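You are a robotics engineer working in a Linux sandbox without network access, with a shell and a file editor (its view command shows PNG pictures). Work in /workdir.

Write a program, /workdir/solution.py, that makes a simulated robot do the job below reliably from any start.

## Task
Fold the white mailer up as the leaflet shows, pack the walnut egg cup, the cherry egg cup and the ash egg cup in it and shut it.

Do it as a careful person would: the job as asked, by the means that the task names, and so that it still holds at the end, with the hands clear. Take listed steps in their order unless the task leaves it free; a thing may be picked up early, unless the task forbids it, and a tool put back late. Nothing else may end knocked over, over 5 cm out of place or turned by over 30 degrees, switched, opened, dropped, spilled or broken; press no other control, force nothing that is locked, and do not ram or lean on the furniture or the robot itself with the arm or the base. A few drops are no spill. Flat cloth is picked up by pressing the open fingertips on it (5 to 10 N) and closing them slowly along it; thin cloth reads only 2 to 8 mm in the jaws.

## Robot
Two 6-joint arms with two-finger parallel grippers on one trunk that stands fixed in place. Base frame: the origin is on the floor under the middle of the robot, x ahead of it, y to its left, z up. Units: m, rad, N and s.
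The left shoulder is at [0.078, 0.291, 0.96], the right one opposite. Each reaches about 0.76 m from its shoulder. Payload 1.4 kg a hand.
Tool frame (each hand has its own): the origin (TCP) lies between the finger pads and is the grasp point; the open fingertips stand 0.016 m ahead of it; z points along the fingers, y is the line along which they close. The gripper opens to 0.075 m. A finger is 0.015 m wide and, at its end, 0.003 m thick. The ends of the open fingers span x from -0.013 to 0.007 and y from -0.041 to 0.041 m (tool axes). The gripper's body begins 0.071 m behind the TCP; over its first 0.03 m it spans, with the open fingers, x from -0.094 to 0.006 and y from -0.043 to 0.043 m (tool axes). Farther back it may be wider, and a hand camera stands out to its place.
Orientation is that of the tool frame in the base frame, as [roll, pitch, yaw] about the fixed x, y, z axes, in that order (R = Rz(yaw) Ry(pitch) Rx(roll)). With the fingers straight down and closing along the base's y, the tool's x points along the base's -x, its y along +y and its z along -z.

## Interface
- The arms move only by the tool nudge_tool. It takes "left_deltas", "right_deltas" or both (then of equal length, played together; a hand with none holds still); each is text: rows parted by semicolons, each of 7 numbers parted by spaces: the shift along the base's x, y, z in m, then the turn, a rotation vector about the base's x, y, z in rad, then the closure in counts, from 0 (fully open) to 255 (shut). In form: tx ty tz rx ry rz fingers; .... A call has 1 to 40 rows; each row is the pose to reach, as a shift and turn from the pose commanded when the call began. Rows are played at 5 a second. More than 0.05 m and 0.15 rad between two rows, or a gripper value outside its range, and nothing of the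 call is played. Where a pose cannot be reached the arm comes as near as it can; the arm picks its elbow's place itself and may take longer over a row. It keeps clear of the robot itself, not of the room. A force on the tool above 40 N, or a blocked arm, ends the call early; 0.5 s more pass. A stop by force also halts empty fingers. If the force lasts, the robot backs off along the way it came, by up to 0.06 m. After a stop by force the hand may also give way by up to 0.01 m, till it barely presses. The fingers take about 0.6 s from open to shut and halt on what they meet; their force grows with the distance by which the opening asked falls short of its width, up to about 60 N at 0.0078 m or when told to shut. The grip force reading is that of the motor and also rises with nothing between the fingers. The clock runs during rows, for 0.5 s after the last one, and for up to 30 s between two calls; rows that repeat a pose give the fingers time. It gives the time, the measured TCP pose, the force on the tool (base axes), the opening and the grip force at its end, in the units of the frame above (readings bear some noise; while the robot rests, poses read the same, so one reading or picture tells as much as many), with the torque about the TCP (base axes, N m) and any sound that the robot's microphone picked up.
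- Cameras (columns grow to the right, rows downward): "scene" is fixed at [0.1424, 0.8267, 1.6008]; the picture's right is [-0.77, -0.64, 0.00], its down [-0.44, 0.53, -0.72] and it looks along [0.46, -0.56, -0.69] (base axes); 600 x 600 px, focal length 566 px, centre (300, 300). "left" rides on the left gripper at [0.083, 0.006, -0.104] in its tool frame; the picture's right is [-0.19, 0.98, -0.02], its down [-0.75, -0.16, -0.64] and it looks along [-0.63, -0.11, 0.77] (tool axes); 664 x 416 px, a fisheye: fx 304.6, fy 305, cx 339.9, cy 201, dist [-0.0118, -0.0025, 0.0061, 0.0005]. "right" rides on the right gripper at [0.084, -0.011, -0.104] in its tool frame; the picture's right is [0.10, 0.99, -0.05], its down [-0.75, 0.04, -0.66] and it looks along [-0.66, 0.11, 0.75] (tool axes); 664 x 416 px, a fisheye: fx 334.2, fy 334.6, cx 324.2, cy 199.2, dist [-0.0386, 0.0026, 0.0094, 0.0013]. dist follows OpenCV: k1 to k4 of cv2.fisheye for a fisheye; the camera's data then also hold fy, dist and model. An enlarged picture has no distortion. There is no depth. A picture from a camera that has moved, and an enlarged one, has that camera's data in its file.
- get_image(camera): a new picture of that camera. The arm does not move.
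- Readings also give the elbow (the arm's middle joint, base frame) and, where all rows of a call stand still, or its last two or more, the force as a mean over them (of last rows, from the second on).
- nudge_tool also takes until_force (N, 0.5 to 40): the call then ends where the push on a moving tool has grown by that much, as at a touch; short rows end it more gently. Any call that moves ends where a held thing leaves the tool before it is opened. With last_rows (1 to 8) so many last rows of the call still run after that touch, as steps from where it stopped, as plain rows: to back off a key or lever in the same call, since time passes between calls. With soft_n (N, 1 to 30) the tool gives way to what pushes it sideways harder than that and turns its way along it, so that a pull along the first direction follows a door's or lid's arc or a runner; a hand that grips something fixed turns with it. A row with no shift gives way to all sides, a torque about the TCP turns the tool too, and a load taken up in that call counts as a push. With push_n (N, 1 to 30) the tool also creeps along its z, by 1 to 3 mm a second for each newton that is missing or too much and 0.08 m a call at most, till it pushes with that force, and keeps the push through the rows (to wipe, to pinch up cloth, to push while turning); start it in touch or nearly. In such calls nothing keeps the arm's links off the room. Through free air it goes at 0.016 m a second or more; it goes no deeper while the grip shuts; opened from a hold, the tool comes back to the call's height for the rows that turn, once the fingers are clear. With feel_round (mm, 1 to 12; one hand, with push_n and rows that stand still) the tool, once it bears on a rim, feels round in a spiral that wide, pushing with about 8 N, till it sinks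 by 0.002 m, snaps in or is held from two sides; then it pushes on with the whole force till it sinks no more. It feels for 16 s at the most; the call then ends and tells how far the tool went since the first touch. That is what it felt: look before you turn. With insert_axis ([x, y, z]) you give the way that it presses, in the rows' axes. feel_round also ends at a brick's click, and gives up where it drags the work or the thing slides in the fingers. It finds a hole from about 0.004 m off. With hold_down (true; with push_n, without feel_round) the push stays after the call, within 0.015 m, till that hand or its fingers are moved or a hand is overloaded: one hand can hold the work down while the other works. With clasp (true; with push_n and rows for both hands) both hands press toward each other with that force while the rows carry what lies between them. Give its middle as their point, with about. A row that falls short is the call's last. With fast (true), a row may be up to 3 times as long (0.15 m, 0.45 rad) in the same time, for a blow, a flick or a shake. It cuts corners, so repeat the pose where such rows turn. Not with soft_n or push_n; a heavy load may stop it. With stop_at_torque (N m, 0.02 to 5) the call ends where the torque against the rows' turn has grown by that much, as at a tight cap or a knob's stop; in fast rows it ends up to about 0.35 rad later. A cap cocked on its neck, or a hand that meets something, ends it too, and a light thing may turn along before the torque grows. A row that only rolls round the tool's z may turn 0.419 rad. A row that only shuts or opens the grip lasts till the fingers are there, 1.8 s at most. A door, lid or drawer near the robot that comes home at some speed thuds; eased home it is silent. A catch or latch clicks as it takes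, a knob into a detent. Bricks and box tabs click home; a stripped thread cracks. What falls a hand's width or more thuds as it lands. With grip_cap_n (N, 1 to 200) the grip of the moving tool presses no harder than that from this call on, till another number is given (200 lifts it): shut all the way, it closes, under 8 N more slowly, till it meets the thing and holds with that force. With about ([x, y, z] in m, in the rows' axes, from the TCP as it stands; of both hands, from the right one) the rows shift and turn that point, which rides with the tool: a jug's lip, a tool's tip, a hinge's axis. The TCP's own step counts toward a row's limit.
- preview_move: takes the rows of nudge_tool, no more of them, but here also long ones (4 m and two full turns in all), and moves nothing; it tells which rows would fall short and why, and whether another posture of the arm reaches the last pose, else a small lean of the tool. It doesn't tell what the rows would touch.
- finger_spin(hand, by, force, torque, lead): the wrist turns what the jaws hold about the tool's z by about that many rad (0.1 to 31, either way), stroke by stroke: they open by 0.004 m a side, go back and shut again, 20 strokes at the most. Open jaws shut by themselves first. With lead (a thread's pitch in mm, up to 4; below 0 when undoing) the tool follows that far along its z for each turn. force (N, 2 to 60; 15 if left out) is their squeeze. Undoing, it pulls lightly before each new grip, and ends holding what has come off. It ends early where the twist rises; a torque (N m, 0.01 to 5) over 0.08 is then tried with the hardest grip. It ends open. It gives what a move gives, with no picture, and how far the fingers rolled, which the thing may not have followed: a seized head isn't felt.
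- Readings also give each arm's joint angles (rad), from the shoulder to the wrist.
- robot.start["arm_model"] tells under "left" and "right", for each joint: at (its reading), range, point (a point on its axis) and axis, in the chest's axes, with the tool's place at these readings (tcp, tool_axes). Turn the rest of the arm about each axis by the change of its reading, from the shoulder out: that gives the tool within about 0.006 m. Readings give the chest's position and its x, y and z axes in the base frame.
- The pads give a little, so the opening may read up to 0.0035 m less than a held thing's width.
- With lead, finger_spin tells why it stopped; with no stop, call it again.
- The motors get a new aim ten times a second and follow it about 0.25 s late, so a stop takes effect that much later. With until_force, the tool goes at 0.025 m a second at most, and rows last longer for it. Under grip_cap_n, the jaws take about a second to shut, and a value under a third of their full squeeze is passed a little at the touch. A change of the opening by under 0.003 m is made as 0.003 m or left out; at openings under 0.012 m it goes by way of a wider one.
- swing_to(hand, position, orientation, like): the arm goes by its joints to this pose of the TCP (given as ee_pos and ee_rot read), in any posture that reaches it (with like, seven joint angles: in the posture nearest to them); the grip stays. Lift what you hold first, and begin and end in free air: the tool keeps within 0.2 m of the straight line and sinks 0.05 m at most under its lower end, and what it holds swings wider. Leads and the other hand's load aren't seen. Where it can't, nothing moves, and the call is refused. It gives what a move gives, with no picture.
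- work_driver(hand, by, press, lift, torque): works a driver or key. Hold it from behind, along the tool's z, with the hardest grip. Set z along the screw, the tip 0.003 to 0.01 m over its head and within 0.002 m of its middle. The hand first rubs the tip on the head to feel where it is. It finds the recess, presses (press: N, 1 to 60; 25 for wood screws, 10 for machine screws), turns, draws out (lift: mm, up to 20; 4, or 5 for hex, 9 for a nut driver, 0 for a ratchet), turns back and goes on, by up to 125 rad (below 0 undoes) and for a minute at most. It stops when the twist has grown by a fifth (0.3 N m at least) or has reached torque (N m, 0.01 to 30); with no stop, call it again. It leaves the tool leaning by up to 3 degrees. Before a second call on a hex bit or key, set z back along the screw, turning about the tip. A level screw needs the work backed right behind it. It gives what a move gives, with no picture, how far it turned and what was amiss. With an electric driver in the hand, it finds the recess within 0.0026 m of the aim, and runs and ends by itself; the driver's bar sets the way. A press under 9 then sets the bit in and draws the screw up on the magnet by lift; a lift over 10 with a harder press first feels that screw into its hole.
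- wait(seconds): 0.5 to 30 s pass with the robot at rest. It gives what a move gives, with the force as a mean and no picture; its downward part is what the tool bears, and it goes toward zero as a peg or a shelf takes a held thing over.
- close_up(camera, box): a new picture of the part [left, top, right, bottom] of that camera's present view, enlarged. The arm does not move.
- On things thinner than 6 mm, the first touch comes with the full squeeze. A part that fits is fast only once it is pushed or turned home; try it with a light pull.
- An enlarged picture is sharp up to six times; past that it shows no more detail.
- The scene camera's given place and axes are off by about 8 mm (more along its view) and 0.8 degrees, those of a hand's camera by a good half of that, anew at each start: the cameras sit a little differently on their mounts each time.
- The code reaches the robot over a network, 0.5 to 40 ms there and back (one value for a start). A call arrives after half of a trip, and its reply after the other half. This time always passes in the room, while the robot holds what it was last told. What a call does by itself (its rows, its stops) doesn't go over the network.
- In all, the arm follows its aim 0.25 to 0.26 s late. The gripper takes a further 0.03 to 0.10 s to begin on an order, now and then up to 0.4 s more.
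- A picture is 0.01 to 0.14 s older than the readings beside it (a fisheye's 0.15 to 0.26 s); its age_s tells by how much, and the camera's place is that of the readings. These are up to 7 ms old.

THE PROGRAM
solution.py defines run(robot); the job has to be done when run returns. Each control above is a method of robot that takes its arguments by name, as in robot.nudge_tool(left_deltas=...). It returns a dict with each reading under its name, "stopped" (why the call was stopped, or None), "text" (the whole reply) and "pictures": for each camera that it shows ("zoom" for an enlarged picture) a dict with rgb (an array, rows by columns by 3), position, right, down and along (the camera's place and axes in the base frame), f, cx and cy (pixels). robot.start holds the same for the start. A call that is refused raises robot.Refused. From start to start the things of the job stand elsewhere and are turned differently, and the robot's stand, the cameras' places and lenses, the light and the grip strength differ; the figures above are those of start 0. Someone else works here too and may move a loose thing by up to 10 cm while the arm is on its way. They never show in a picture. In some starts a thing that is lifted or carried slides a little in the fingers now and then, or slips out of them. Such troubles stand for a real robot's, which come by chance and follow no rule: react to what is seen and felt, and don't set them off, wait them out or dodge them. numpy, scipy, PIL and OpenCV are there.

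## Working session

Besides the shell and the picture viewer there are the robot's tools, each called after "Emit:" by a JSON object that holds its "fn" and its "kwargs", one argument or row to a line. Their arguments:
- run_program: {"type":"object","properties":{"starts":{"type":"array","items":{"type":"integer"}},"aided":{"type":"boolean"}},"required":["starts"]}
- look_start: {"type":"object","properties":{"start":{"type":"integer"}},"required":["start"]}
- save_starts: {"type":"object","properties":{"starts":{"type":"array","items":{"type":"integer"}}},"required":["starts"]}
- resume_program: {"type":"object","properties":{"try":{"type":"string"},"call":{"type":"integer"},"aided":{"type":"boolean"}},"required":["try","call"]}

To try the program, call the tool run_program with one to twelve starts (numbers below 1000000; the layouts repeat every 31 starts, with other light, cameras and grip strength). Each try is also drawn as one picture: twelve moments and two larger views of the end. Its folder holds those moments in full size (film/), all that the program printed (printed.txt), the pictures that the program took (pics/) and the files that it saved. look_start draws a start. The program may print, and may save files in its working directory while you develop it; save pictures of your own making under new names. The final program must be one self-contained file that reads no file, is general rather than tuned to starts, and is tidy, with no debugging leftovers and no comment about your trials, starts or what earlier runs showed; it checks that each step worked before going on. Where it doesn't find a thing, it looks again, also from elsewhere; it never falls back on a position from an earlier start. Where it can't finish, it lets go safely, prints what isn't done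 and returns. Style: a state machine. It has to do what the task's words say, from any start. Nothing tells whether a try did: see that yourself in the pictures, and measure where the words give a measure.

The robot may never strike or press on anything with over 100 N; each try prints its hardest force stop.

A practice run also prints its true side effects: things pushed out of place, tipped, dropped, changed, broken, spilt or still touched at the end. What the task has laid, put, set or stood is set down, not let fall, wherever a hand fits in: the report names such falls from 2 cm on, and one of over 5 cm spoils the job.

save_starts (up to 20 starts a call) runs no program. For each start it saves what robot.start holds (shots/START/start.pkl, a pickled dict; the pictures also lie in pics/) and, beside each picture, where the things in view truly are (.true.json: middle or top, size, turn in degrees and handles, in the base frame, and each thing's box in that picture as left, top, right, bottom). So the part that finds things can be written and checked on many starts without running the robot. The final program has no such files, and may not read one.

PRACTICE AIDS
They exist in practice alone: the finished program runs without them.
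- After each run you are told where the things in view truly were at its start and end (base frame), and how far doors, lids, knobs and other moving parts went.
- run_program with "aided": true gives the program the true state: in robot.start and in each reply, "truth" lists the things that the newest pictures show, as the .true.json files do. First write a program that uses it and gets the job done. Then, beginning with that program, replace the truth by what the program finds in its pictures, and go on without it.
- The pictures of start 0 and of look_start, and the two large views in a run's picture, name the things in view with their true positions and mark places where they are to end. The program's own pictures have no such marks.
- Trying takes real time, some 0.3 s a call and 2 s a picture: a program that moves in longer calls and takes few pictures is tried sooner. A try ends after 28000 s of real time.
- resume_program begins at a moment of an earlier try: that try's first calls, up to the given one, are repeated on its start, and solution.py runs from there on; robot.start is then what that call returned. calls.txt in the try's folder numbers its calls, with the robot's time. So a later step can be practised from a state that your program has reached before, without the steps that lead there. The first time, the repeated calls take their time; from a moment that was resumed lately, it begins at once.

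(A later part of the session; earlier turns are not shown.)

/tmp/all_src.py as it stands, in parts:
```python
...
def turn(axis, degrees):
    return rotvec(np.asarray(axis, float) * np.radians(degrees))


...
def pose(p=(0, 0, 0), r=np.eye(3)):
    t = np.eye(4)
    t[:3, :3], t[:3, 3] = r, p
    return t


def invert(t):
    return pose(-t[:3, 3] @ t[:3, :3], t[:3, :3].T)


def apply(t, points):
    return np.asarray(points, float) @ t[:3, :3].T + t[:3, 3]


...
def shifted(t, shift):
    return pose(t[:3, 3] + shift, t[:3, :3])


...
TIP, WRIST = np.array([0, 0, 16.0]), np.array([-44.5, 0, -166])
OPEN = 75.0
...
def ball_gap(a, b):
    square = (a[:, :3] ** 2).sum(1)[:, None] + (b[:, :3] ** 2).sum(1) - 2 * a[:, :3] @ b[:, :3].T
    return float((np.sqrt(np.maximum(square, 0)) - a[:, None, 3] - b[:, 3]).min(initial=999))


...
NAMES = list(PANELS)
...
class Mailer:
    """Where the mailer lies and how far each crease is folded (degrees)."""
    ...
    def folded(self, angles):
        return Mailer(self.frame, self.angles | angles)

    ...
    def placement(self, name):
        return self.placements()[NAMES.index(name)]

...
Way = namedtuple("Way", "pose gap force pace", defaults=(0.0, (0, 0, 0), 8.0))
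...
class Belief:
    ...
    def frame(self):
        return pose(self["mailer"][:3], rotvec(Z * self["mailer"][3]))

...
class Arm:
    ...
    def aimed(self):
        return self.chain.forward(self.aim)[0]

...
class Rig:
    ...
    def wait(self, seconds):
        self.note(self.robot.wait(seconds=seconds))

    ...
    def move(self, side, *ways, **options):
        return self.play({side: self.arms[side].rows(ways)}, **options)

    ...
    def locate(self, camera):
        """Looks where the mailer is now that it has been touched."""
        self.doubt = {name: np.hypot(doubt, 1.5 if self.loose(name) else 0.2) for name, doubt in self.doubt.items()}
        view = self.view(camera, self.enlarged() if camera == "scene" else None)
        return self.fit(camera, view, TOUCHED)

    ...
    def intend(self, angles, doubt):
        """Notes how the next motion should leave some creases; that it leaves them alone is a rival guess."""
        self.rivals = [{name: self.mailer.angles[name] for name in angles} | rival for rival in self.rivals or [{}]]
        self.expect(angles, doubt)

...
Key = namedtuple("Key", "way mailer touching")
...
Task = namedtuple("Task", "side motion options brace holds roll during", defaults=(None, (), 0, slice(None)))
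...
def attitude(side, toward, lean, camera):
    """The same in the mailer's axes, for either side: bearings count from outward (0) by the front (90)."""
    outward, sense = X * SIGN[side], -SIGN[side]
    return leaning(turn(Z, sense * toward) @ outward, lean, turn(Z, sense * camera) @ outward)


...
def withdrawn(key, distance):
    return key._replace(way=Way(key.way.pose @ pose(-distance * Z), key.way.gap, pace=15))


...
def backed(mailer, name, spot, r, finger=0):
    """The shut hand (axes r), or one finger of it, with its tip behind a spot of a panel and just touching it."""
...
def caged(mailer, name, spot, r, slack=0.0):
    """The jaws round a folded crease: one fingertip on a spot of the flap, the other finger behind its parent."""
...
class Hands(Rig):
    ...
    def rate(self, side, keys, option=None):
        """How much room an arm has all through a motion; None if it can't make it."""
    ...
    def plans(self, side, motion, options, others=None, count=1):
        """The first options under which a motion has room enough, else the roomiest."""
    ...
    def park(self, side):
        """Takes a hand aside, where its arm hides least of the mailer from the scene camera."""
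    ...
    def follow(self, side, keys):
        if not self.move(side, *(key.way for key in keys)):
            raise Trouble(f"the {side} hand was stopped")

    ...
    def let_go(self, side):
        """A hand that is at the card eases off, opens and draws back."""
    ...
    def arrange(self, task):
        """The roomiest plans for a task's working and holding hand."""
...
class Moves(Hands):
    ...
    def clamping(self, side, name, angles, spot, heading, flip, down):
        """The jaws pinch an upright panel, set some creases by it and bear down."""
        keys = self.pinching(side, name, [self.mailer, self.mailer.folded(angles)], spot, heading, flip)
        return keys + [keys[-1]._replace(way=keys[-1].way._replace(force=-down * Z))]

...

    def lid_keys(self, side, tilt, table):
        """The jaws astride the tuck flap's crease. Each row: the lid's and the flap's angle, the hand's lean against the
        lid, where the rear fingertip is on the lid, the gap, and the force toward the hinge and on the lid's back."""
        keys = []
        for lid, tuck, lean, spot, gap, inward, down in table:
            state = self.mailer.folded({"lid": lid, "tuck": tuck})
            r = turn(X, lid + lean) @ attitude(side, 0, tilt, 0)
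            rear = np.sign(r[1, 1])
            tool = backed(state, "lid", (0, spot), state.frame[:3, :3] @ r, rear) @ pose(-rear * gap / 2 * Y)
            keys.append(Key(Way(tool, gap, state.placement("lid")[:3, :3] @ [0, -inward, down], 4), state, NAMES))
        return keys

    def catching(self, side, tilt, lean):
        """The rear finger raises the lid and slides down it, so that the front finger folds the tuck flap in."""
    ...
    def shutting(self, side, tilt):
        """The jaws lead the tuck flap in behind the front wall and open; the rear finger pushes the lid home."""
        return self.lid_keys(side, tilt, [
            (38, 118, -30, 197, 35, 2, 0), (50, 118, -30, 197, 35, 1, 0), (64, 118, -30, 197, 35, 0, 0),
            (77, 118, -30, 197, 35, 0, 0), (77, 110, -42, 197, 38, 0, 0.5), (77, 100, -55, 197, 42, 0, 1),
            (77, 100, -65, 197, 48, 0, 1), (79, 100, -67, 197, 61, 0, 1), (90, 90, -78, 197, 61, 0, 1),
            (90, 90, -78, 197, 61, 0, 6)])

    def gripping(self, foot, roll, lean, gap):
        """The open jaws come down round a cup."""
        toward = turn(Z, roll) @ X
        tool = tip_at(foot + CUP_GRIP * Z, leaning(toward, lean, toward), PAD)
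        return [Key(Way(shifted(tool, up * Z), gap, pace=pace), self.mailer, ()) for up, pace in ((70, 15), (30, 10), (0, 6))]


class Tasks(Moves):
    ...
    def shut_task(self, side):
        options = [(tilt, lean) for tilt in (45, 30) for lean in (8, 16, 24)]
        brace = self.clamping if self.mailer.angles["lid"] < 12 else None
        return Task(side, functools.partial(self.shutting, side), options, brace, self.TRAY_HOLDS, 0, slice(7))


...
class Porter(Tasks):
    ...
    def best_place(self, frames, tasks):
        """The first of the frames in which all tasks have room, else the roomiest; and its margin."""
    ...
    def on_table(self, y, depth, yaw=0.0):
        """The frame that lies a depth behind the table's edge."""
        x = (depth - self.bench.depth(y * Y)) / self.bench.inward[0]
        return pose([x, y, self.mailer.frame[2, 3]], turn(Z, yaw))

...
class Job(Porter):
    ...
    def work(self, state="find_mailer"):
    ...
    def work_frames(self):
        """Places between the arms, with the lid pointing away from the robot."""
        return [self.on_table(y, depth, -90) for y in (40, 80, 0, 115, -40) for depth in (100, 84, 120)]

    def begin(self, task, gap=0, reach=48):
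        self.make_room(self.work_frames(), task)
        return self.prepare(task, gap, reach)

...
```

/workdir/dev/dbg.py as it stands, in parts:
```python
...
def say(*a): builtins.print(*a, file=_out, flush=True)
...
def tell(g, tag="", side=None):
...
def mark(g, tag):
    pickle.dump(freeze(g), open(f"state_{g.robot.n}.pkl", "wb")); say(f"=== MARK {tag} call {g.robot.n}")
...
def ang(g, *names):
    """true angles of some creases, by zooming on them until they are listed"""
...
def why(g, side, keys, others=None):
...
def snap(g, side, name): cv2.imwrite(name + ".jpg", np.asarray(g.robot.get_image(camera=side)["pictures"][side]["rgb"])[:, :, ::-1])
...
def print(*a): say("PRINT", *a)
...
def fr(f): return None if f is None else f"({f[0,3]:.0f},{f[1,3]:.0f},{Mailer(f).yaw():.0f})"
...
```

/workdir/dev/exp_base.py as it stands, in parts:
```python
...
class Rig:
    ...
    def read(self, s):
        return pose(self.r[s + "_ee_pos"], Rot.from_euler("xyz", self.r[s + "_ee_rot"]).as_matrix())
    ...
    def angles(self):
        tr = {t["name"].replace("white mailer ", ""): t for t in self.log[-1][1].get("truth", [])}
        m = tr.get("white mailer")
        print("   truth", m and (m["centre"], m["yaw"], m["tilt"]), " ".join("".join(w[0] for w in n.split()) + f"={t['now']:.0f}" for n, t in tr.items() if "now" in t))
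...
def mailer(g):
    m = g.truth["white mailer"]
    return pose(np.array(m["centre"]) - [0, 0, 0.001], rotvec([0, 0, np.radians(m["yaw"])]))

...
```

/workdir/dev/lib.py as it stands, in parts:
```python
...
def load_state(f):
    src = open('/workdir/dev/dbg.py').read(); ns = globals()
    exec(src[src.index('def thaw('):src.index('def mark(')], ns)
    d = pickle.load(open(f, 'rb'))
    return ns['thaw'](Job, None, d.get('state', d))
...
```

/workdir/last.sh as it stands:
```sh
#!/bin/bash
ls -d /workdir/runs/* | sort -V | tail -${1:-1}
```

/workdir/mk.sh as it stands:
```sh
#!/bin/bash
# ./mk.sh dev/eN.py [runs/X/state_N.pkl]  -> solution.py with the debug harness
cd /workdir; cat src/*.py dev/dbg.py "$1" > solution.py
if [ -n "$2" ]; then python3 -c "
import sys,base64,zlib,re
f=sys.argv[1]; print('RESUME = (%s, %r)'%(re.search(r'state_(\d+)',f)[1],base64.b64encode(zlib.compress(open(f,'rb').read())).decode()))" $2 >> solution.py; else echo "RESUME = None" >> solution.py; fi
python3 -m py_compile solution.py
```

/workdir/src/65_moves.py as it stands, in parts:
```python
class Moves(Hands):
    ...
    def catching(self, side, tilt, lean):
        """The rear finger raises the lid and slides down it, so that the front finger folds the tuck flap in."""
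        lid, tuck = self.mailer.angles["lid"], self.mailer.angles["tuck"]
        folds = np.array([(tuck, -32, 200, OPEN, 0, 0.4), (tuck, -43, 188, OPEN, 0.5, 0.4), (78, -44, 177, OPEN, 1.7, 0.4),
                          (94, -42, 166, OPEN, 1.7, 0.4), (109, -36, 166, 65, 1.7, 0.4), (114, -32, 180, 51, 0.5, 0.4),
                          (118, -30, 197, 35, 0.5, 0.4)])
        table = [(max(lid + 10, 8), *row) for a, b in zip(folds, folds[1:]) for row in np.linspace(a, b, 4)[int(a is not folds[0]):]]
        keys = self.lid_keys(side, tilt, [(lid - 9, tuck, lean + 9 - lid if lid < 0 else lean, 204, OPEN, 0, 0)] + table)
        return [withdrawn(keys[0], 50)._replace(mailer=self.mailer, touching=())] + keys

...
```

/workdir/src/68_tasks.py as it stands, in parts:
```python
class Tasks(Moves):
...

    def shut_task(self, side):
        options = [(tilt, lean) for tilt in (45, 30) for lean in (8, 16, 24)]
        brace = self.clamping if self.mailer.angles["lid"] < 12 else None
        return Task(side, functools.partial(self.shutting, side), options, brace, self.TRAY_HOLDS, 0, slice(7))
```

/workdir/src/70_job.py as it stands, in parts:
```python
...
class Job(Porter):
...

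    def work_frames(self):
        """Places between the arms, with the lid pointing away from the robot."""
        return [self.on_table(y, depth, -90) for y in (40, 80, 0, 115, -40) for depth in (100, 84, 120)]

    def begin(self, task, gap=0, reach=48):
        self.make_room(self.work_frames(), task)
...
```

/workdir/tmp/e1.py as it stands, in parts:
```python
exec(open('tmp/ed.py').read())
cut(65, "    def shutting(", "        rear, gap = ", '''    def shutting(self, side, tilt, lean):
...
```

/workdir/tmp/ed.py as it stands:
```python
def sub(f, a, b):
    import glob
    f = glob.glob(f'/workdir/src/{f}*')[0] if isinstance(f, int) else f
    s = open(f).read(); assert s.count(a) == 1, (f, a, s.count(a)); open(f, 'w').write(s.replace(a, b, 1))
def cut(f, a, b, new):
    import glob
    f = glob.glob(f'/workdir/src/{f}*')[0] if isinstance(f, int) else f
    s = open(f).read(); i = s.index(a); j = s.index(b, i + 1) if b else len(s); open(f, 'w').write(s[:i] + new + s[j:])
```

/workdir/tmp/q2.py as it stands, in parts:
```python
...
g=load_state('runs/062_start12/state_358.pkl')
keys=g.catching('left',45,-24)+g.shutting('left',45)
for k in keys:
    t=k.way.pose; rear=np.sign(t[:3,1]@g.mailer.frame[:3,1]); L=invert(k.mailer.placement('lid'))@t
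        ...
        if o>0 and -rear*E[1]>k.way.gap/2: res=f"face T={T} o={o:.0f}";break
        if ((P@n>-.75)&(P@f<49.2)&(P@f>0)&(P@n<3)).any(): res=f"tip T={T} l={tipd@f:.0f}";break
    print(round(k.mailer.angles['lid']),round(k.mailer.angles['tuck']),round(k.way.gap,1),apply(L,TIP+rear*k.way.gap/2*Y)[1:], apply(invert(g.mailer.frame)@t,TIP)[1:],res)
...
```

```bash
cd /workdir && cat > tmp/q.py <<'E'
exec(open('tmp/ed.py').read())
cut(65,"        folds = np.array([(tuck, -32","        return [withdrawn(keys[0], 50)",'''        folds = [(tuck, -26, 204, OPEN, 0, 0.4), (tuck, -40, 186, OPEN, 0.8, 0.4), (78, -41, 176, OPEN, 1.8, 0.4),
                 (94, -39, 164, OPEN, 1.8, 0.4), (109, -33, 164, 65, 1.8, 0.4), (116, -31, 178, 51, 0.8, 0.4),
                 (118, -30, 197, 35, 0.8, 0.4)]
        table = [(max(lid + 10, 8), *row) for a, b in zip(folds, folds[1:]) for row in np.linspace(a, b, 4)[1:]]
        keys = self.lid_keys(side, tilt, [(lid - 9, tuck, np.interp(lid, [-28, 8], [lean, -20]), 204, OPEN, 0, 0)] + table)
''')
cut(68,"    def shut_task(",None,'''    def shut_task(self, side):
        def motion(tilt, lean):
            return self.catching(side, tilt, lean) + self.shutting(side, tilt)

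        options = [(tilt, lean) for tilt in (45, 35) for lean in (10, 20)]
        brace = self.clamping if self.mailer.angles["lid"] < 2 else None
        return Task(side, motion, options, brace, self.TRAY_HOLDS, 0, slice(20))


''')
E
python3 tmp/q.py
sed -i 's/res=f"tip T={T} l={tipd@f:.0f}"/res=f"tip T={T} l={tipd@f:.0f} o={o:.0f}"/; s/45,-24/45,10/g; s/^for k in keys:/for k in keys[:20]:/' tmp/q2.py
cat >> tmp/q2.py <<'E'
    t=g.arrange(g.shut_task('left')); print(t.margin, t.work and t.work.option, t.held and t.held.option)
E
OMP_NUM_THREADS=1 python3 tmp/q2.py
```

```text
-28 60 75.0 [237.52 -17.42] [100.7  173.27] None
-37 60 75.0 [204.    -3.72] [ 84.5  141.85] None
8 60 75.0 [198.    -2.16] [ 14.95 154.17] None
8 60 75.0 [192.    -2.45] [ 17.36 151.04] None
8 60 75.0 [186.    -2.73] [ 19.98 147.79] tip T=68.5 l=55 o=17
8 66 75.0 [182.67  -2.75] [ 20.57 144.67] tip T=76.0 l=55 o=13
8 72 75.0 [179.33  -2.76] [ 21.17 141.56] tip T=81.0 l=55 o=11
8 78 75.0 [176.    -2.78] [ 21.77 138.44] tip T=85.5 l=55 o=10
8 83 75.0 [172.    -2.75] [ 22.06 134.11] tip T=90.5 l=57 o=11
8 89 75.0 [168.    -2.71] [ 22.34 129.77] tip T=94.5 l=58 o=12
8 94 75.0 [164.    -2.67] [ 22.64 125.44] tip T=98.5 l=60 o=14
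8 99 71.7 [164.    -2.55] [ 23.32 123.48] tip T=103.5 l=60 o=14
8 104 68.3 [164.    -2.43] [ 24.1 121.6] tip T=107.5 l=61 o=14
8 109 65.0 [164.    -2.31] [ 24.97 119.81] tip T=112.0 l=61 o=14
8 111 60.3 [168.67  -2.27] [ 26.25 123.12] tip T=114.5 l=58 o=10
8 114 55.7 [173.33  -2.23] [ 27.55 126.48] tip T=117.5 l=54 o=5
8 116 51.0 [178.    -2.18] [ 28.88 129.88] tip T=120.0 l=50 o=1
8 117 45.7 [184.33  -2.16] [ 30.38 134.99] tip T=120.5 l=44 o=-5
8 117 40.3 [190.67  -2.14] [ 31.9  140.12] tip T=119.5 l=39 o=-9
8 118 35.0 [197.    -2.12] [ 33.42 145.28] tip T=118.0 l=33 o=-14
-75 j2:-21!, card 28, card 25, card 24, card 19, card 12, card 9, card 11, card 18, card 28, card 31, card 31, card 45, card 49
-99 None None
-65 card 13, card 28, card 25, card 24, card 19, card 12, card 9, card 11, card 18, card 28, card 31, card 31, card 45, card 49
-99 None None
-55 card 13, card 28, card 25, card 24, card 19, card 12, card 9, card 11, card 18, card 28, card 31, card 31, card 45, card 49
-99 None None
```

```bash
cd /workdir && cat > tmp/q3.py <<'E'
exec(open('dev/lib.py').read())
for f in ['runs/062_start12/state_358.pkl','runs/057_start7/state_396.pkl']:
  g=load_state(f); m0=g.mailer
  for yaw in (-75,-65,-55):
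   for y in (40,80):
    g.mailer=Mailer(g.on_table(y,115,yaw),m0.angles); t=g.shut_task('left')
    w=g.plans('left',t.motion,t.options,count=3); tm=g.arrange(t)
    print(fr(g.mailer.frame),[(round(p.margin),p.option) for p in w], round(tm.margin), tm.held and tm.held.option[2:4])
    if y==40 and yaw==-65:
        keys=t.motion(45,10); print(why(g,'left',keys))
        for o in g.TRAY_HOLDS:
            k=g.clamping('right',*o); print('   ',why(g,'right',k+[k[-1]._replace(mailer=keys[19].mailer)]))
E
OMP_NUM_THREADS=1 python3 tmp/q3.py
```

```text
(460,40,-75) [(-1, (45, 20))] -99 None
(461,80,-75) [(-1, (45, 20))] -99 None
(460,40,-65) [(7, (35, 20)), (5, (45, 10)), (-1, (45, 20))] -99 None
card 13, card 5, card 28, card 26, card 25, card 27, card 24, card 22, card 19, card 15, card 12, card 10, card 9, card 7, card 11, card 15, card 18, card 23, card 28, card 31, card 31, card 31, card 31, card 31, card 34, card 39, card 45, card 48, card 49, card 49
    card 9, card 8, card 8, card 8, card 8, card 8, card 4
    card 6, card 5, card 5, card 6, card 6, card 6, card 3
    card 17, card 15, card 15, card 15, card 15, card 15, card 5
(461,80,-65) [(7, (35, 20)), (5, (45, 10)), (-1, (45, 20))] -99 None
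(460,40,-55) [(13, (35, 10)), (7, (35, 20)), (5, (45, 10))] -99 None
(461,80,-55) [(13, (35, 10)), (7, (35, 20)), (5, (45, 10))] -99 None
(397,40,-75) [(7, (35, 20)), (5, (45, 10)), (-1, (45, 20))] -99 None
(394,80,-75) [(7, (35, 20)), (-1, (45, 20))] -99 None
(397,40,-65) [(13, (35, 10)), (7, (35, 20)), (5, (45, 10))] -99 None
card 13, card 5, card 27, card 26, card 25, card 27, card 24, card 22, card 19, card 15, card 12, card 10, card 9, card 7, card 11, card 15, card 18, card 23, card 28, card 31, card 31, card 31, card 31, plat 18, card 34, card 39, card 45, card 48, card 49, card 49
    card 9, card 8, card 8, card 8, card 8, card 8, card 3
    card 6, card 5, card 5, card 6, card 6, card 6, card 3
    card 17, card 15, card 15, card 15, card 15, card 15, card 4
(394,80,-65) [(13, (35, 10)), (7, (35, 20)), (5, (45, 10))] -99 None
(397,40,-55) [(13, (35, 10)), (7, (35, 20)), (5, (45, 10))] -99 None
(394,80,-55) [(13, (35, 10)), (7, (35, 20)), (5, (45, 10))] -99 None
```

```bash
cd /workdir && cat > tmp/q3.py <<'E'
exec(open('dev/lib.py').read())
g=load_state('runs/057_start7/state_396.pkl'); m0=g.mailer
g.mailer=Mailer(g.on_table(40,115,-65),m0.angles); t=g.shut_task('left')
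for w in g.plans('left',t.motion,t.options,count=3):
  for o in g.TRAY_HOLDS+[("front", {"front": 94}, (55, -95), 135, -1, 7),("front", {"front": 94}, (58, -95), 125, -1, 7)]:
    h=g.rate('right',g.clamping('right',*o)); print(w.option,o[2:4],round(h.margin),[round(ball_gap(np.vstack(h.swept),s)) for s in w.swept[:21:2]])
E
OMP_NUM_THREADS=1 python3 tmp/q3.py
```

```text
(35, 10) ((45, -95), 135) 8 [111, 32, 32, 30, 28, 26, 28, 30, 33, 37, 22]
(35, 10) ((35, -95), 145) 5 [120, 41, 41, 39, 37, 36, 37, 39, 41, 45, 32]
(35, 10) ((45, -95), 125) 15 [93, 16, 15, 15, 11, 8, 10, 14, 18, 25, 3]
(35, 10) ((55, -95), 135) 1 [118, 41, 41, 39, 37, 36, 37, 39, 41, 45, 32]
(35, 10) ((58, -95), 125) 5 [105, 28, 28, 25, 22, 20, 21, 24, 27, 33, 16]
(35, 20) ((45, -95), 135) 8 [102, 32, 32, 30, 28, 26, 28, 30, 33, 37, 22]
(35, 20) ((35, -95), 145) 5 [109, 41, 41, 39, 37, 36, 37, 39, 41, 45, 32]
(35, 20) ((45, -95), 125) 15 [87, 16, 15, 15, 11, 8, 10, 14, 18, 25, 3]
(35, 20) ((55, -95), 135) 1 [109, 41, 41, 39, 37, 36, 37, 39, 41, 45, 32]
(35, 20) ((58, -95), 125) 5 [95, 28, 28, 25, 22, 20, 21, 24, 27, 33, 16]
(45, 10) ((45, -95), 135) 8 [113, 33, 33, 31, 29, 27, 29, 31, 34, 38, 28]
(45, 10) ((35, -95), 145) 5 [121, 42, 42, 40, 38, 37, 38, 40, 42, 46, 37]
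(45, 10) ((45, -95), 125) 15 [99, 16, 16, 16, 12, 9, 11, 14, 19, 26, 8]
(45, 10) ((55, -95), 135) 1 [120, 42, 42, 40, 38, 37, 38, 40, 42, 46, 38]
(45, 10) ((58, -95), 125) 5 [107, 29, 29, 26, 23, 21, 22, 25, 28, 34, 21]
```

```bash
cd /workdir && cat > tmp/q3.py <<'E'
exec(open('dev/lib.py').read())
g=load_state('runs/057_start7/state_396.pkl'); m0=g.mailer
g.mailer=Mailer(g.on_table(40,115,-65),m0.angles); t=g.shut_task('left')
for fa in (94,91):
  for x,hd in ((45,135),(35,145),(45,125),(50,130),(40,150),(50,140)):
    k=g.clamping('right',"front",{"front":fa},(x,-95),hd,-1,7)
    print(fa,x,hd,why(g,'right',k[1:2]+[k[-1]._replace(mailer=g.mailer.folded({"lid":l,"tuck":T})) for l in (4,8) for T in (60,80,100,118)]))
E
OMP_NUM_THREADS=1 python3 tmp/q3.py
```

```text
94 45 135 card 8, card 8, card 5, card 5, card 8, card 3, card -4, card 1, card 3
94 35 145 card 5, card 6, card 6, card 6, card 6, card 3, card -0, card -0, card 3
94 45 125 card 15, card -8, card 2, card 5, card 10, card -4, card -4, card -2, card 4
94 50 130 card 7, card 6, card 4, card 4, card 8, card 5, card -5, card 1, card 5
94 40 150 card -1, card 0, card 0, card 0, card 0, card 0, card 0, card 0, card 0
94 50 140 card 0, card 1, card 1, card 1, card 1, card 1, card -1, card 1, card 1
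91 45 135 card 8, card 9, card 9, card 9, card 9, card 9, card 2, card 9, card 9
91 35 145 card 6, card 6, card 6, card 6, card 6, card 6, card 5, card 6, card 6
91 45 125 card 15, card -4, card 6, card 12, card 15, card -2, card 2, card 4, card 10
91 50 130 card 8, card 8, card 8, card 8, card 8, card 8, card 2, card 8, card 8
91 40 150 card 0, card 1, card 1, card 1, card 1, card 1, card 1, card 1, card 1
91 50 140 card 1, card 1, card 1, card 1, card 1, card 1, card 1, card 1, card 1
```

```bash
cd /workdir && cat > tmp/q.py <<'E'
exec(open('tmp/ed.py').read())
sub(65,"(max(lid + 10, 8), *row)","(max(lid + 8, 5), *row)")
sub(68,'self.mailer.angles["lid"] < 2 else','self.mailer.angles["lid"] < 0 else')
sub(70,'''    def work_frames(self):
        """Places between the arms, with the lid pointing away from the robot."""
        return [self.on_table(y, depth, -90) for y in (40, 80, 0, 115, -40) for depth in (100, 84, 120)]
''','''    def work_frames(self):
        """Places between the arms, with the lid pointing away from the robot or a little to its left."""
        return [self.on_table(y, depth + more, yaw) for yaw, more in ((-90, 0), (-62, 25))
                for y in (40, 80, 0, 115, -40) for depth in (100, 84, 120)]
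''')
E
python3 tmp/q.py
cat > dev/t.py <<'E'
def experiment(g):
    global G; G = g
    keys = g.begin(g.shut_task("left"), OPEN, 30); say(g.holding); last = 0
    for i in (1, 2, 4, 7, 10, 13, 16, 19, 20, 21, 23, 25, 27, 29):
        k = keys[i]
        if i == 20: g.park("right"); tell(g, "parked " + ang(g, "lid", "tuck"), "left")
        g.follow("left", keys[last:i + 1]); last = i + 1; tell(g, f"k{i} {k.mailer.angles['lid']:.0f},{k.mailer.angles['tuck']:.0f} " + ang(g, "lid", "tuck"), "left")
        if i in (19, 21):
            g.intend({n: k.mailer.angles[n] for n in ("lid", "tuck")}, 7); g.locate("left")
        if i in (4, 13, 23): snap(g, "left", f"s{i}")
        if i in (19, 20, 21) and g.robot.truth["tuck flap"]["now"] < 100: return
E
./mk.sh dev/t.py runs/062_start12/state_358.pkl && echo ok
```

```text
ok
```

Emit:
{"fn": "resume_program", "kwargs": {
  "try": "062_start12",
  "call": 358,
  "aided": true
}}

```text
start 12: the program ran to its end; ended at 1293 s after 24 calls; force stops 0; side effects: order box front is still touched; order box lid is still touched; order box flap is still touched; picture: runs/066_start12/film.png
truly, at the start (base frame, m): white mailer middle [0.441, 0.21, 0.731], turned -93.0 degrees; walnut egg cup middle [0.607, 0.022, 0.75], turned 84.0 degrees; white mailer inside top [0.445, 0.21, 0.732], turned -93.0 degrees; cherry egg cup middle [0.579, -0.083, 0.75], turned 55.0 degrees; ash egg cup middle [0.526, -0.112, 0.75], turned 124.0 degrees; white mailer front wall middle [0.356, 0.215, 0.731], turned to 0.0 degrees (shut 90.0, open 0.0); white mailer left front ear middle [0.363, 0.329, 0.731], turned to -0.0 degrees (shut 90.0, open 0.0); white mailer right front ear middle [0.351, 0.101, 0.731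], turned to -0.0 degrees (shut 90.0, open 0.0); white mailer left outer wall middle [0.447, 0.328, 0.731], turned to 0.0 degrees (shut 90.0, open 0.0); white mailer right outer wall middle [0.434, 0.092, 0.731], turned to 0.0 degrees (shut 90.0, open 0.0); white mailer left wall top middle [0.449, 0.357, 0.731], turned to 0.0 degrees (shut 90.0, open 0.0); white mailer right wall top middle [0.433, 0.063, 0.731], turned to 0.0 degrees (shut 90.0, open 0.0); white mailer back wall middle [0.526, 0.205, 0.731], turned to -0.0 degrees (shut 90.0, open 0.0); white mailer left inner wall middle [0.45, 0.386, 0.731], turned to 0.0 degrees (shut 90.0, open 0.0); white mailer right inner wall middle [0.431, 0.034, 0.731], turned to 0.0 degrees (shut 90.0, open 0.0); white mailer left back ear middle [0.531, 0.319, 0.731], turned to 0.0 degrees (shut 90.0, open 0.0)
truly, at the end (base frame, m): white mailer middle [0.453, 0.047, 0.74], turned -60.0 degrees; walnut egg cup middle [0.468, 0.055, 0.762], turned 108.0 degrees; cherry egg cup middle [0.426, 0.078, 0.763], turned 169.0 degrees; ash egg cup middle [0.474, 0.0, 0.759], turned -140.0 degrees; white mailer lid middle [0.524, 0.082, 0.848], turned to -26.9 degrees (shut 90.0, open 0.0); white mailer tuck flap middle [0.526, 0.081, 0.909], turned to 91.3 degrees (shut 90.0, open 0.0); white mailer front wall middle [0.403, 0.016, 0.765], turned to 91.4 degrees (shut 90.0, open 0.0); white mailer right inner wall middle [0.496, -0.029, 0.764], turned to 92.4 degrees (shut 90.0, open 0.0); white mailer right wall top middle [0.498, -0.033, 0.79], turned to 86.8 degrees (shut 90.0, open 0.0); white mailer left lid wing middle [0.468, 0.143, 0.862], turned to 93.5 degrees (shut 90.0, open 0.0); white mailer right outer wall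 middle [0.499, -0.033, 0.763], turned to 89.5 degrees (shut 90.0, open 0.0); white mailer right lid wing middle [0.55, 0.002, 0.855], turned to 90.0 degrees (shut 90.0, open 0.0); white mailer back wall middle [0.503, 0.074, 0.769], turned to 91.4 degrees (shut 90.0, open 0.0); white mailer left wall top middle [0.408, 0.121, 0.798], turned to 87.6 degrees (shut 90.0, open 0.0); white mailer left back ear middle [0.436, 0.138, 0.77], turned to 89.5 degrees (shut 90.0, open 0.0); white mailer left inner wall middle [0.41, 0.119, 0.771], turned to 91.7 degrees (shut 90.0, open 0.0)
truly, parts that move: white mailer front wall turns from 90 (shut) to 0 (open) degrees: 0 at the start, 0 to 91.4 on the way, 91.4 at the end; white mailer left front ear turns from 90 (shut) to 0 (open) degrees: -0 at the start, -0 to 89.5 on the way, 89.5 at the end; white mailer right front ear turns from 90 (shut) to 0 (open) degrees: -0 at the start, -0 to -0 on the way, -0 at the end; white mailer left outer wall turns from 90 (shut) to 0 (open) degrees: 0 at the start, 0 to 89.5 on the way, 89.5 at the end; white mailer right outer wall turns from 90 (shut) to 0 (open) degrees: 0 at the start, 0 to 89.5 on the way, 89.5 at the end; white mailer left wall top turns from 90 (shut) to 0 (open) degrees: 0 at the start, 0 to 87.6 on the way, 87.6 at the end; white mailer right wall top turns from 90 (shut) to 0 (open) degrees: 0 at the start, 0 to 86.8 on the way, 86.8 at the end; white mailer back wall turns from 90 (shut) to 0 (open) degrees: -0 at the start, -0 to 91.4 on the way, 91.4 at the end
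```

```bash
cd /workdir; cut -c1-190 $(./last.sh)/out.txt | head -70
```

```text
  best_place 3 (454,40,-62) 7s
[361] look r 0.77x421 1.0s box=[471  53 731],-86,0 est=[465.6  55.8 730.9],-86.0 
  carry right (454,40,-62) 15s
[365] look r 0.86x570 0.1s box=[458  38 731],-62,0 est=[454.9  40.6 730.9],-61.4 
[367] look r 0.84x433 0.3s box=[458  37 731],-61,0 est=[455.4  39.4 731.3],-61.6 
[371] look l 0.81x359 0.8s box=[460  38 731],-61,0 est=[459.2  41.4 731.6],-61.3  lw=94/92
{'right': (('front', {'front': 94}, (35, -95), 145, -1, 7), 36, 48), 'left': ((35, 20), 75.0, 30)}
[372] k1 -37,60 lid=-27 tuck=61 l tip=[ -0.3  84.9 135.5] aim=[ -0.   84.2 134.1] F=[-0. -0. -0.] o=75 box=[460  38 731],-61,0 
[373] k2 5,60 lid=-2 tuck=61 l tip=[ -0.7  22.3 152.7] aim=[ -0.   19.8 156.3] F=[-0. -0. -1.] o=75 box=[460  38 731],-61,0  back=91 lid=-2
[374] k4 5,60 lid=-2 tuck=61 l tip=[ -0.4  26.1 148. ] aim=[ -0.   24.4 149.6] F=[-2. -2.  0.] o=75 box=[460  38 731],-61,0 
[376] k7 5,78 lid=-6 tuck=65 l tip=[ -0.3  30.6 139.7] aim=[ -0.   25.7 140.2] F=[-2. -0.  2.] o=75 box=[460  38 731],-61,0  lid=-6 tuck=65
[377] k10 5,94 lid=-11 tuck=69 l tip=[ -1.   32.1 123.4] aim=[ -0.   25.9 127.2] F=[-2.  0. -0.] o=75 box=[460  38 731],-61,0  lid=-11 tuck=69
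[378] k13 5,109 lid=-13 tuck=76 l tip=[ -0.5  36.2 120.5] aim=[  0.   28.  121.4] F=[0. 2. 2.] o=64 box=[460  38 731],-61,0  lid=-13 tuck=76
   !! 380 stopped in row 6 (left hand): the held thing left the tool; the commanded pose is now the measured one
[380] k16 5,116 lid=-21 tuck=88 l tip=[ -1.6  49.1 116.4] aim=[ -1.6  49.1 116.4] F=[ 1. -0.  1.] o=49 box=[458  38 732],-61,0  lid=-21 tuck=88
[381] k19 5,118 lid=-27 tuck=91 l tip=[ -6.7  51.  125.9] aim=[ -0.   37.8 146.4] F=[ 3.  6. -5.] o=45 box=[453  47 740],-60,3  lid=-27 tuck=91
[382] look l FAILED 3.9s box=[453  47 740],-60,3 est=[459.2  41.4 731.6],-61.3  lid=-27/5~7 tuck=91/118~7
=== MARK end call 382
```

```bash
cd /workdir && cat > dev/t.py <<'E'
def experiment(g):
    global G; G = g
    keys = g.begin(g.shut_task("left"), OPEN, 30); mark(g, "held")
    def way(L, T, a, l=38, F=0, up=0):
        st = g.mailer.folded({"lid": L, "tuck": T}); r = turn(X, a) @ attitude("left", 0, 45, 0); rear = np.sign(r[1, 1])
        tool = backed(st, "tuck", (0, 226 + l), st.frame[:3, :3] @ r, -rear) @ pose(rear * OPEN / 2 * Y)
        return Way(shifted(tool, up * Z), OPEN, -F * st.placement("lid")[:3, 1], 4)
    def say2(t): tell(g, t + " " + ang(g, "lid", "tuck"), "left")
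    for a in (10, -10, -28):
        ang(g, "lid", "tuck"); L, T = g.robot.truth["lid"]["now"], g.robot.truth["tuck flap"]["now"]
        try:
            g.move("left", Way(shifted(g.arms["left"].aimed(), 45 * Z * (a == 10)), OPEN), way(L, T - 15, a))
            g.move("left", way(L, T, a), way(L + 3, 80, a, F=1.5)); say2(f"a{a} 80")
            g.wait(4); say2("   waited")
            g.move("left", way(L + 6, 98, a, F=1.5)); say2("   98")
            g.wait(4); say2("   waited")
            g.move("left", way(L, T, a), way(L, T - 15, a)); say2("   back")
        except Trouble as e: say(a, e)
E
./mk.sh dev/t.py runs/062_start12/state_358.pkl && echo ok
```

```text
ok
```

Emit:
{"fn": "resume_program", "kwargs": {
  "try": "062_start12",
  "call": 358,
  "aided": true
}}

```text
start 12: the program ran to its end; ended at 1331 s after 31 calls; force stops 0; side effects: order box front is still touched; picture: runs/067_start12/film.png
truly, at the start (base frame, m): white mailer middle [0.441, 0.21, 0.731], turned -93.0 degrees; walnut egg cup middle [0.607, 0.022, 0.75], turned 84.0 degrees; white mailer inside top [0.445, 0.21, 0.732], turned -93.0 degrees; cherry egg cup middle [0.579, -0.083, 0.75], turned 55.0 degrees; ash egg cup middle [0.526, -0.112, 0.75], turned 124.0 degrees; white mailer front wall middle [0.356, 0.215, 0.731], turned to 0.0 degrees (shut 90.0, open 0.0); white mailer left front ear middle [0.363, 0.329, 0.731], turned to -0.0 degrees (shut 90.0, open 0.0); white mailer right front ear middle [0.351, 0.101, 0.731], turned to -0.0 degrees (shut 90.0, open 0.0); white mailer left outer wall middle [0.447, 0.328, 0.731], turned to 0.0 degrees (shut 90.0, open 0.0); white mailer right outer wall middle [0.434, 0.092, 0.731], turned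 to 0.0 degrees (shut 90.0, open 0.0); white mailer left wall top middle [0.449, 0.357, 0.731], turned to 0.0 degrees (shut 90.0, open 0.0); white mailer right wall top middle [0.433, 0.063, 0.731], turned to 0.0 degrees (shut 90.0, open 0.0); white mailer back wall middle [0.526, 0.205, 0.731], turned to -0.0 degrees (shut 90.0, open 0.0); white mailer left inner wall middle [0.45, 0.386, 0.731], turned to 0.0 degrees (shut 90.0, open 0.0); white mailer right inner wall middle [0.431, 0.034, 0.731], turned to 0.0 degrees (shut 90.0, open 0.0); white mailer left back ear middle [0.531, 0.319, 0.731], turned to 0.0 degrees (shut 90.0, open 0.0)
truly, at the end (base frame, m): white mailer middle [0.458, 0.037, 0.731], turned -62.0 degrees; walnut egg cup middle [0.473, 0.047, 0.752], turned 106.0 degrees; cherry egg cup middle [0.432, 0.07, 0.752], turned 168.0 degrees; ash egg cup middle [0.478, -0.009, 0.752], turned -141.0 degrees; white mailer front wall middle [0.407, 0.01, 0.758], turned to 91.4 degrees (shut 90.0, open 0.0); white mailer tuck flap middle [0.481, 0.05, 0.908], turned to 64.2 degrees (shut 90.0, open 0.0); white mailer right inner wall middle [0.499, -0.038, 0.759], turned to 92.4 degrees (shut 90.0, open 0.0); white mailer right wall top middle [0.501, -0.041, 0.785], turned to 86.8 degrees (shut 90.0, open 0.0); white mailer right outer wall middle [0.502, -0.043, 0.758], turned to 89.5 degrees (shut 90.0, open 0.0); white mailer lid middle [0.505, 0.063, 0.842], turned to 3.7 degrees (shut 90.0, open 0.0); white mailer right lid wing middle [0.527, -0.02, 0.843], turned to 90.1 degrees (shut 90.0, open 0.0); white mailer left lid wing middle [0.448, 0.124, 0.843], turned to 93.6 degrees (shut 90.0, open 0.0); white mailer back wall middle [0.509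, 0.065, 0.758], turned to 90.8 degrees (shut 90.0, open 0.0); white mailer left wall top middle [0.416, 0.115, 0.785], turned to 87.6 degrees (shut 90.0, open 0.0); white mailer left outer wall middle [0.415, 0.117, 0.758], turned to 89.5 degrees (shut 90.0, open 0.0); white mailer left back ear middle [0.444, 0.131, 0.756], turned to 89.5 degrees (shut 90.0, open 0.0)
truly, parts that move: white mailer front wall turns from 90 (shut) to 0 (open) degrees: 0 at the start, 0 to 91.4 on the way, 91.4 at the end; white mailer left front ear turns from 90 (shut) to 0 (open) degrees: -0 at the start, -0 to 89.5 on the way, 89.5 at the end; white mailer right front ear turns from 90 (shut) to 0 (open) degrees: -0 at the start, -0 to -0 on the way, -0 at the end; white mailer left outer wall turns from 90 (shut) to 0 (open) degrees: 0 at the start, 0 to 89.5 on the way, 89.5 at the end; white mailer right outer wall turns from 90 (shut) to 0 (open) degrees: 0 at the start, 0 to 89.5 on the way, 89.5 at the end; white mailer left wall top turns from 90 (shut) to 0 (open) degrees: 0 at the start, 0 to 87.6 on the way, 87.6 at the end; white mailer right wall top turns from 90 (shut) to 0 (open) degrees: 0 at the start, 0 to 86.8 on the way, 86.8 at the end; white mailer back wall turns from 90 (shut) to 0 (open) degrees: -0 at the start, -0 to 91.2 on the way, 90.8 at the end
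```

```bash
cd /workdir; cut -c1-150 $(./last.sh)/out.txt | tail -n +6 | head -70
```

```text
[371] look l 0.80x360 1.5s box=[458  37 731],-62,0 est=[456.2  39.2 731.5],-61.4  lw=94/92
=== MARK held call 371
[373] a10 80 lid=-21 tuck=84 l tip=[ -0.6 110.2 188.8] aim=[ -0.  112.5 190.2] F=[1. 1. 1.] o=75 box=[458  37 731],-62,0  lid=-21 tuck=84
[374]    waited lid=-21 tuck=84 l tip=[ -0.6 110.2 188.8] aim=[ -0.  112.5 190.2] F=[1. 0. 1.] o=75 box=[458  37 731],-62,0 
[375]    98 lid=-17 tuck=101 l tip=[  0.   98.8 181.9] aim=[ -0.   99.8 180.7] F=[1. 1. 2.] o=75 box=[458  37 731],-62,0  lid=-17 tuck=101
[376]    waited lid=-17 tuck=101 l tip=[  0.   98.8 181.9] aim=[ -0.   99.8 180.7] F=[1. 2. 2.] o=75 box=[458  37 731],-62,0 
[377]    back lid=-21 tuck=64 l tip=[ -0.6 139.1 200.5] aim=[ -0.  138.6 199.9] F=[-0. -1. -0.] o=75 box=[458  37 731],-62,0  lid=-21 tuck=64
[379] a-10 80 lid=-7 tuck=68 l tip=[ -3.   98.1 174. ] aim=[ -0.   99.7 178.5] F=[-1.  1.  1.] o=75 box=[458  37 731],-62,0  back=91 lid=-7 tuck=68
[380]    waited lid=-7 tuck=68 l tip=[ -2.7  98.4 174.1] aim=[ -0.   99.7 178.5] F=[0. 1. 1.] o=75 box=[458  37 731],-62,0 
[381]    98 lid=3 tuck=64 l tip=[ -2.5  87.5 168.1] aim=[ -0.   87.8 167.2] F=[0. 1. 3.] o=75 box=[458  37 731],-62,0  lid=3 tuck=64
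[382]    waited lid=3 tuck=64 l tip=[ -2.5  87.6 168. ] aim=[ -0.   87.8 167.2] F=[1. 1. 2.] o=75 box=[458  37 731],-62,0 
[383]    back lid=-6 tuck=64 l tip=[ -0.2 122.8 189.7] aim=[ -0.  122.8 189.8] F=[-1. -2. -1.] o=75 box=[458  37 731],-62,0  lid=-6
[385] a-28 80 lid=5 tuck=74 l tip=[ -1.4  61.  161.4] aim=[ -0.   61.3 163.5] F=[-0. -1.  1.] o=75 box=[458  37 731],-62,0  lid=5 tuck=74
[386]    waited lid=5 tuck=74 l tip=[ -1.3  61.1 162.3] aim=[ -0.   61.3 163.5] F=[0. 1. 1.] o=75 box=[458  37 731],-62,0 
[387]    98 lid=17 tuck=69 l tip=[ -0.7  52.2 153. ] aim=[ -0.   53.1 149.1] F=[1. 1. 2.] o=75 box=[458  37 731],-62,0  lid=17 tuck=69
[388]    waited lid=17 tuck=69 l tip=[ -0.5  52.4 153.3] aim=[ -0.   53.1 149.1] F=[1. 1. 2.] o=75 box=[458  37 731],-62,0 
[389]    back lid=4 tuck=64 l tip=[ -0.2  80.9 181.5] aim=[ -0.   81.1 181.2] F=[-2. -3.  0.] o=75 box=[458  37 731],-62,0  lid=4 tuck=64
=== MARK end call 389
```

```bash
cd /workdir
cat > tmp/q.py <<'E'
exec(open('tmp/ed.py').read())
cut(65,"    def lid_keys(self","    def gripping(",'''    def catching(self, side, tilt, back):
        """A fingertip, leaning forward so that it bites, folds the tuck flap in; the jaws close round its crease."""
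        lid, tuck, keys = self.mailer.angles["lid"], self.mailer.angles["tuck"], []
        for a, b, lean, spot, slack, force in (
                (lid, tuck - 15, lid + 39, 264, OPEN, 0), (lid, tuck, lid + 39, 264, OPEN, 0),
                (lid + 3, 80, lid + 39, 264, OPEN, 1.5), (lid + 7, 100, lid + 39, 263, OPEN, 1.5),
                *((-15, 105, back, 260, slack, 1.5) for slack in (34, 26, 18, 10, 3)),
                (-12, 116, back, 258, 1, 1.5), (5, 118, -25, 256, 0, 2)):
            state = self.mailer.folded({"lid": a, "tuck": b})
            key = caged(state, "tuck", (0, spot), state.frame[:3, :3] @ turn(X, lean) @ attitude(side, 0, tilt, 0), slack)
            keys.append(key._replace(way=key.way._replace(force=-force * state.placement("lid")[:3, 1], pace=4)))
        return [withdrawn(keys[0], 30)] + keys

    def shutting(self, side, tilt):
        """The jaws lead the caught flap in behind the front wall and open; the rear finger pushes the lid home."""
        keys = []
        for lid, tuck, lean, gap, inward, down in (
                (22, 118, -8, 35, 2, 0), (38, 118, 8, 35, 2, 0), (50, 118, 20, 35, 1, 0), (64, 118, 34, 35, 0, 0),
                (77, 118, 47, 35, 0, 0), (77, 110, 35, 38, 0, 0.5), (77, 100, 22, 42, 0, 1), (77, 100, 12, 48, 0, 1),
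                (79, 100, 12, 61, 0, 1), (90, 90, 12, 61, 0, 1), (90, 90, 12, 61, 0, 6)):
            state, r = self.mailer.folded({"lid": lid, "tuck": tuck}), turn(X, lean) @ attitude(side, 0, tilt, 0)
            rear = np.sign(r[1, 1])
            tool = backed(state, "lid", (0, 197), state.frame[:3, :3] @ r, rear) @ pose(-rear * gap / 2 * Y)
            keys.append(Key(Way(tool, gap, -inward * state.placement("lid")[:3, 1] - down * Z, 4), state, NAMES))
        return keys

''')
cut(68,"    def shut_task(",None,'''    def shut_task(self, side):
        def motion(tilt, back):
            return self.catching(side, tilt, back) + self.shutting(side, tilt)

        return Task(side, motion, [(45, -36), (45, -30), (52, -30)], self.clamping, self.TRAY_HOLDS, 0, slice(12))


''')
E
python3 tmp/q.py
cat > tmp/q3.py <<'E'
exec(open('dev/lib.py').read())
for f in ['runs/062_start12/state_358.pkl','runs/057_start7/state_396.pkl','runs/062_start2/state_402.pkl','runs/062_start11/state_393.pkl']:
  g=load_state(f); m0=g.mailer; t=g.shut_task('left'); print(fr(g.mailer.frame),round(g.arrange(t).margin),end=' -> ')
  m,frame=g.best_place(g.work_frames(),[t]); g.mailer=Mailer(frame,m0.angles); tm=g.arrange(t); print(round(m),fr(frame),tm.work.option,round(tm.work.margin),tm.held.option[2:4])
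keys=t.motion(*tm.work.option); print(why(g,'left',keys))
for k in keys[:14]:
    t=k.way.pose; rear=np.sign(t[:3,1]@g.mailer.frame[:3,1]); L=invert(k.mailer.placement('lid'))@t
    print(round(k.mailer.angles['lid']),round(k.mailer.angles['tuck']),round(k.way.gap,1),apply(L,TIP+rear*k.way.gap/2*Y)[1:], apply(invert(g.mailer.frame)@t,TIP-rear*k.way.gap/2*Y+6*X)[1:])
E
OMP_NUM_THREADS=1 python3 tmp/q3.py
```

```text
(466,58,-86) -99 -> 8 (470,40,-62) (45, -30) 30 ((45, -95), 125)
(375,38,-85) 8 -> 8 (407,40,-62) (45, -36) 18 ((45, -95), 125)
(460,41,-92) -99 -> 9 (467,40,-62) (45, -36) 30 ((45, -95), 125)
(379,44,-91) -99 -> 8 (402,40,-62) (45, -36) 15 ((45, -95), 125)
card 57, card 34, card 35, card 39, card 44, card 41, card 41, card 41, card 38, card 34, card 30, card 31, card 31, card 31, card 31, card 31, plat 19, card 34, card 39, card 45, card 48, card 49, card 49
-29 47 75.0 [318.99 -19.47] [104.16 208.  ]
-29 47 75.0 [302.5  -32.82] [107.75 187.09]
-29 62 75.0 [294.45 -25.68] [ 97.58 183.55]
-26 80 75.0 [281.42 -23.18] [ 81.77 178.65]
-22 100 75.0 [264.35 -25.3 ] [ 67.17 168.43]
-15 105 73.0 [194.82 -33.26] [ 51.3  164.82]
-15 105 65.0 [197.69 -25.79] [ 51.3  164.82]
-15 105 57.0 [200.56 -18.32] [ 51.3  164.82]
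-15 105 49.0 [203.43 -10.86] [ 51.3  164.82]
-15 105 42.0 [205.94  -4.32] [ 51.3  164.82]
-12 116 37.1 [199.73  -2.64] [ 47.63 157.61]
5 118 35.7 [196.39  -2.12] [ 19.91 149.73]
22 118 35 [197.    -2.12] [ -5.82 134.71]
38 118 35 [197.    -2.12] [-25.5  113.84]
```

```bash
cd /workdir && cat > dev/t.py <<'E'
def experiment(g):
    global G; G = g
    keys = g.begin(g.shut_task("left"), OPEN, 30); say(g.holding); last = 0
    for i in (4, 5, 9, 10, 11, 12, 14, 16, 18, 20, 22):
        k = keys[i]
        if i == 12: g.park("right"); tell(g, "parked " + ang(g, "lid", "tuck"), "left")
        g.move("left", *(k.way for k in keys[last:i + 1]), grip_cap_n=8); last = i + 1; tell(g, f"k{i} {k.mailer.angles['lid']:.0f},{k.mailer.angles['tuck']:.0f} " + ang(g, "lid", "tuck"), "left")
        if i in (11, 14):
            g.intend({n: k.mailer.angles[n] for n in ("lid", "tuck")}, 7); g.locate("left")
        if i in (5, 9, 11, 12, 14) and g.robot.truth["tuck flap"]["now"] < 95: return
    g.wait(15); g.let_go("left"); g.work("check_lid")
E
./mk.sh dev/t.py runs/062_start12/state_358.pkl && echo ok
```

```text
ok
```

Emit:
{"fn": "resume_program", "kwargs": {
  "try": "062_start12",
  "call": 358,
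  "aided": true
}}

```text
start 12: the program ran to its end; ended at 1280 s after 17 calls; force stops 0; side effects: order box front is still touched; order box lid is still touched; order box flap is still touched; picture: runs/068_start12/film.png
truly, at the start (base frame, m): white mailer middle [0.441, 0.21, 0.731], turned -93.0 degrees; walnut egg cup middle [0.607, 0.022, 0.75], turned 84.0 degrees; white mailer inside top [0.445, 0.21, 0.732], turned -93.0 degrees; cherry egg cup middle [0.579, -0.083, 0.75], turned 55.0 degrees; ash egg cup middle [0.526, -0.112, 0.75], turned 124.0 degrees; white mailer front wall middle [0.356, 0.215, 0.731], turned to 0.0 degrees (shut 90.0, open 0.0); white mailer left front ear middle [0.363, 0.329, 0.731], turned to -0.0 degrees (shut 90.0, open 0.0); white mailer right front ear middle [0.351, 0.101, 0.731], turned to -0.0 degrees (shut 90.0, open 0.0); white mailer left outer wall middle [0.447, 0.328, 0.731], turned to 0.0 degrees (shut 90.0, open 0.0); white mailer right outer wall middle [0.434, 0.092, 0.731], turned to 0.0 degrees (shut 90.0, open 0.0); white mailer left wall top middle [0.449, 0.357, 0.731], turned to 0.0 degrees (shut 90.0, open 0.0); white mailer right wall top middle [0.433, 0.063, 0.731], turned to 0.0 degrees (shut 90.0, open 0.0); white mailer back wall middle [0.526, 0.205, 0.731], turned to -0.0 degrees (shut 90.0, open 0.0); white mailer left inner wall middle [0.45, 0.386, 0.731], turned to 0.0 degrees (shut 90.0, open 0.0); white mailer right inner wall middle [0.431, 0.034, 0.731], turned to 0.0 degrees (shut 90.0, open 0.0); white mailer left back ear middle [0.531, 0.319, 0.731], turned to 0.0 degrees (shut 90.0, open 0.0)
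truly, at the end (base frame, m): white mailer middle [0.477, 0.038, 0.731], turned -62.0 degrees; walnut egg cup middle [0.492, 0.048, 0.752], turned 105.0 degrees; cherry egg cup middle [0.45, 0.071, 0.752], turned 167.0 degrees; ash egg cup middle [0.496, -0.008, 0.752], turned -141.0 degrees; white mailer tuck flap middle [0.555, 0.079, 0.907], turned to 68.1 degrees (shut 90.0, open 0.0); white mailer lid middle [0.549, 0.076, 0.838], turned to -24.4 degrees (shut 90.0, open 0.0); white mailer front wall middle [0.426, 0.011, 0.758], turned to 91.4 degrees (shut 90.0, open 0.0); white mailer right inner wall middle [0.517, -0.038, 0.759], turned to 92.4 degrees (shut 90.0, open 0.0); white mailer right wall top middle [0.518, -0.04, 0.785], turned to 86.8 degrees (shut 90.0, open 0.0); white mailer right outer wall middle [0.519, -0.042, 0.758], turned to 89.5 degrees (shut 90.0, open 0.0); white mailer left lid wing middle [0.496, 0.14, 0.848], turned to 93.5 degrees (shut 90.0, open 0.0); white mailer right lid wing middle [0.572, -0.005, 0.848], turned to 90.1 degrees (shut 90.0, open 0.0); white mailer back wall middle [0.529, 0.065, 0.758], turned to 90.5 degrees (shut 90.0, open 0.0); white mailer left inner wall middle [0.437, 0.114, 0.759], turned to 91.7 degrees (shut 90.0, open 0.0); white mailer left wall top middle [0.436, 0.117, 0.785], turned to 87.6 degrees (shut 90.0, open 0.0); white mailer left outer wall middle [0.435, 0.119, 0.758], turned to 89.5 degrees (shut 90.0, open 0.0)
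truly, parts that move: white mailer front wall turns from 90 (shut) to 0 (open) degrees: 0 at the start, 0 to 91.4 on the way, 91.4 at the end; white mailer left front ear turns from 90 (shut) to 0 (open) degrees: -0 at the start, -0 to 89.5 on the way, 89.5 at the end; white mailer right front ear turns from 90 (shut) to 0 (open) degrees: -0 at the start, -0 to -0 on the way, -0 at the end; white mailer left outer wall turns from 90 (shut) to 0 (open) degrees: 0 at the start, 0 to 89.5 on the way, 89.5 at the end; white mailer right outer wall turns from 90 (shut) to 0 (open) degrees: 0 at the start, 0 to 89.5 on the way, 89.5 at the end; white mailer left wall top turns from 90 (shut) to 0 (open) degrees: 0 at the start, 0 to 87.6 on the way, 87.6 at the end; white mailer right wall top turns from 90 (shut) to 0 (open) degrees: 0 at the start, 0 to 86.8 on the way, 86.8 at the end; white mailer back wall turns from 90 (shut) to 0 (open) degrees: -0 at the start, -0 to 90.5 on the way, 90.5 at the end
```

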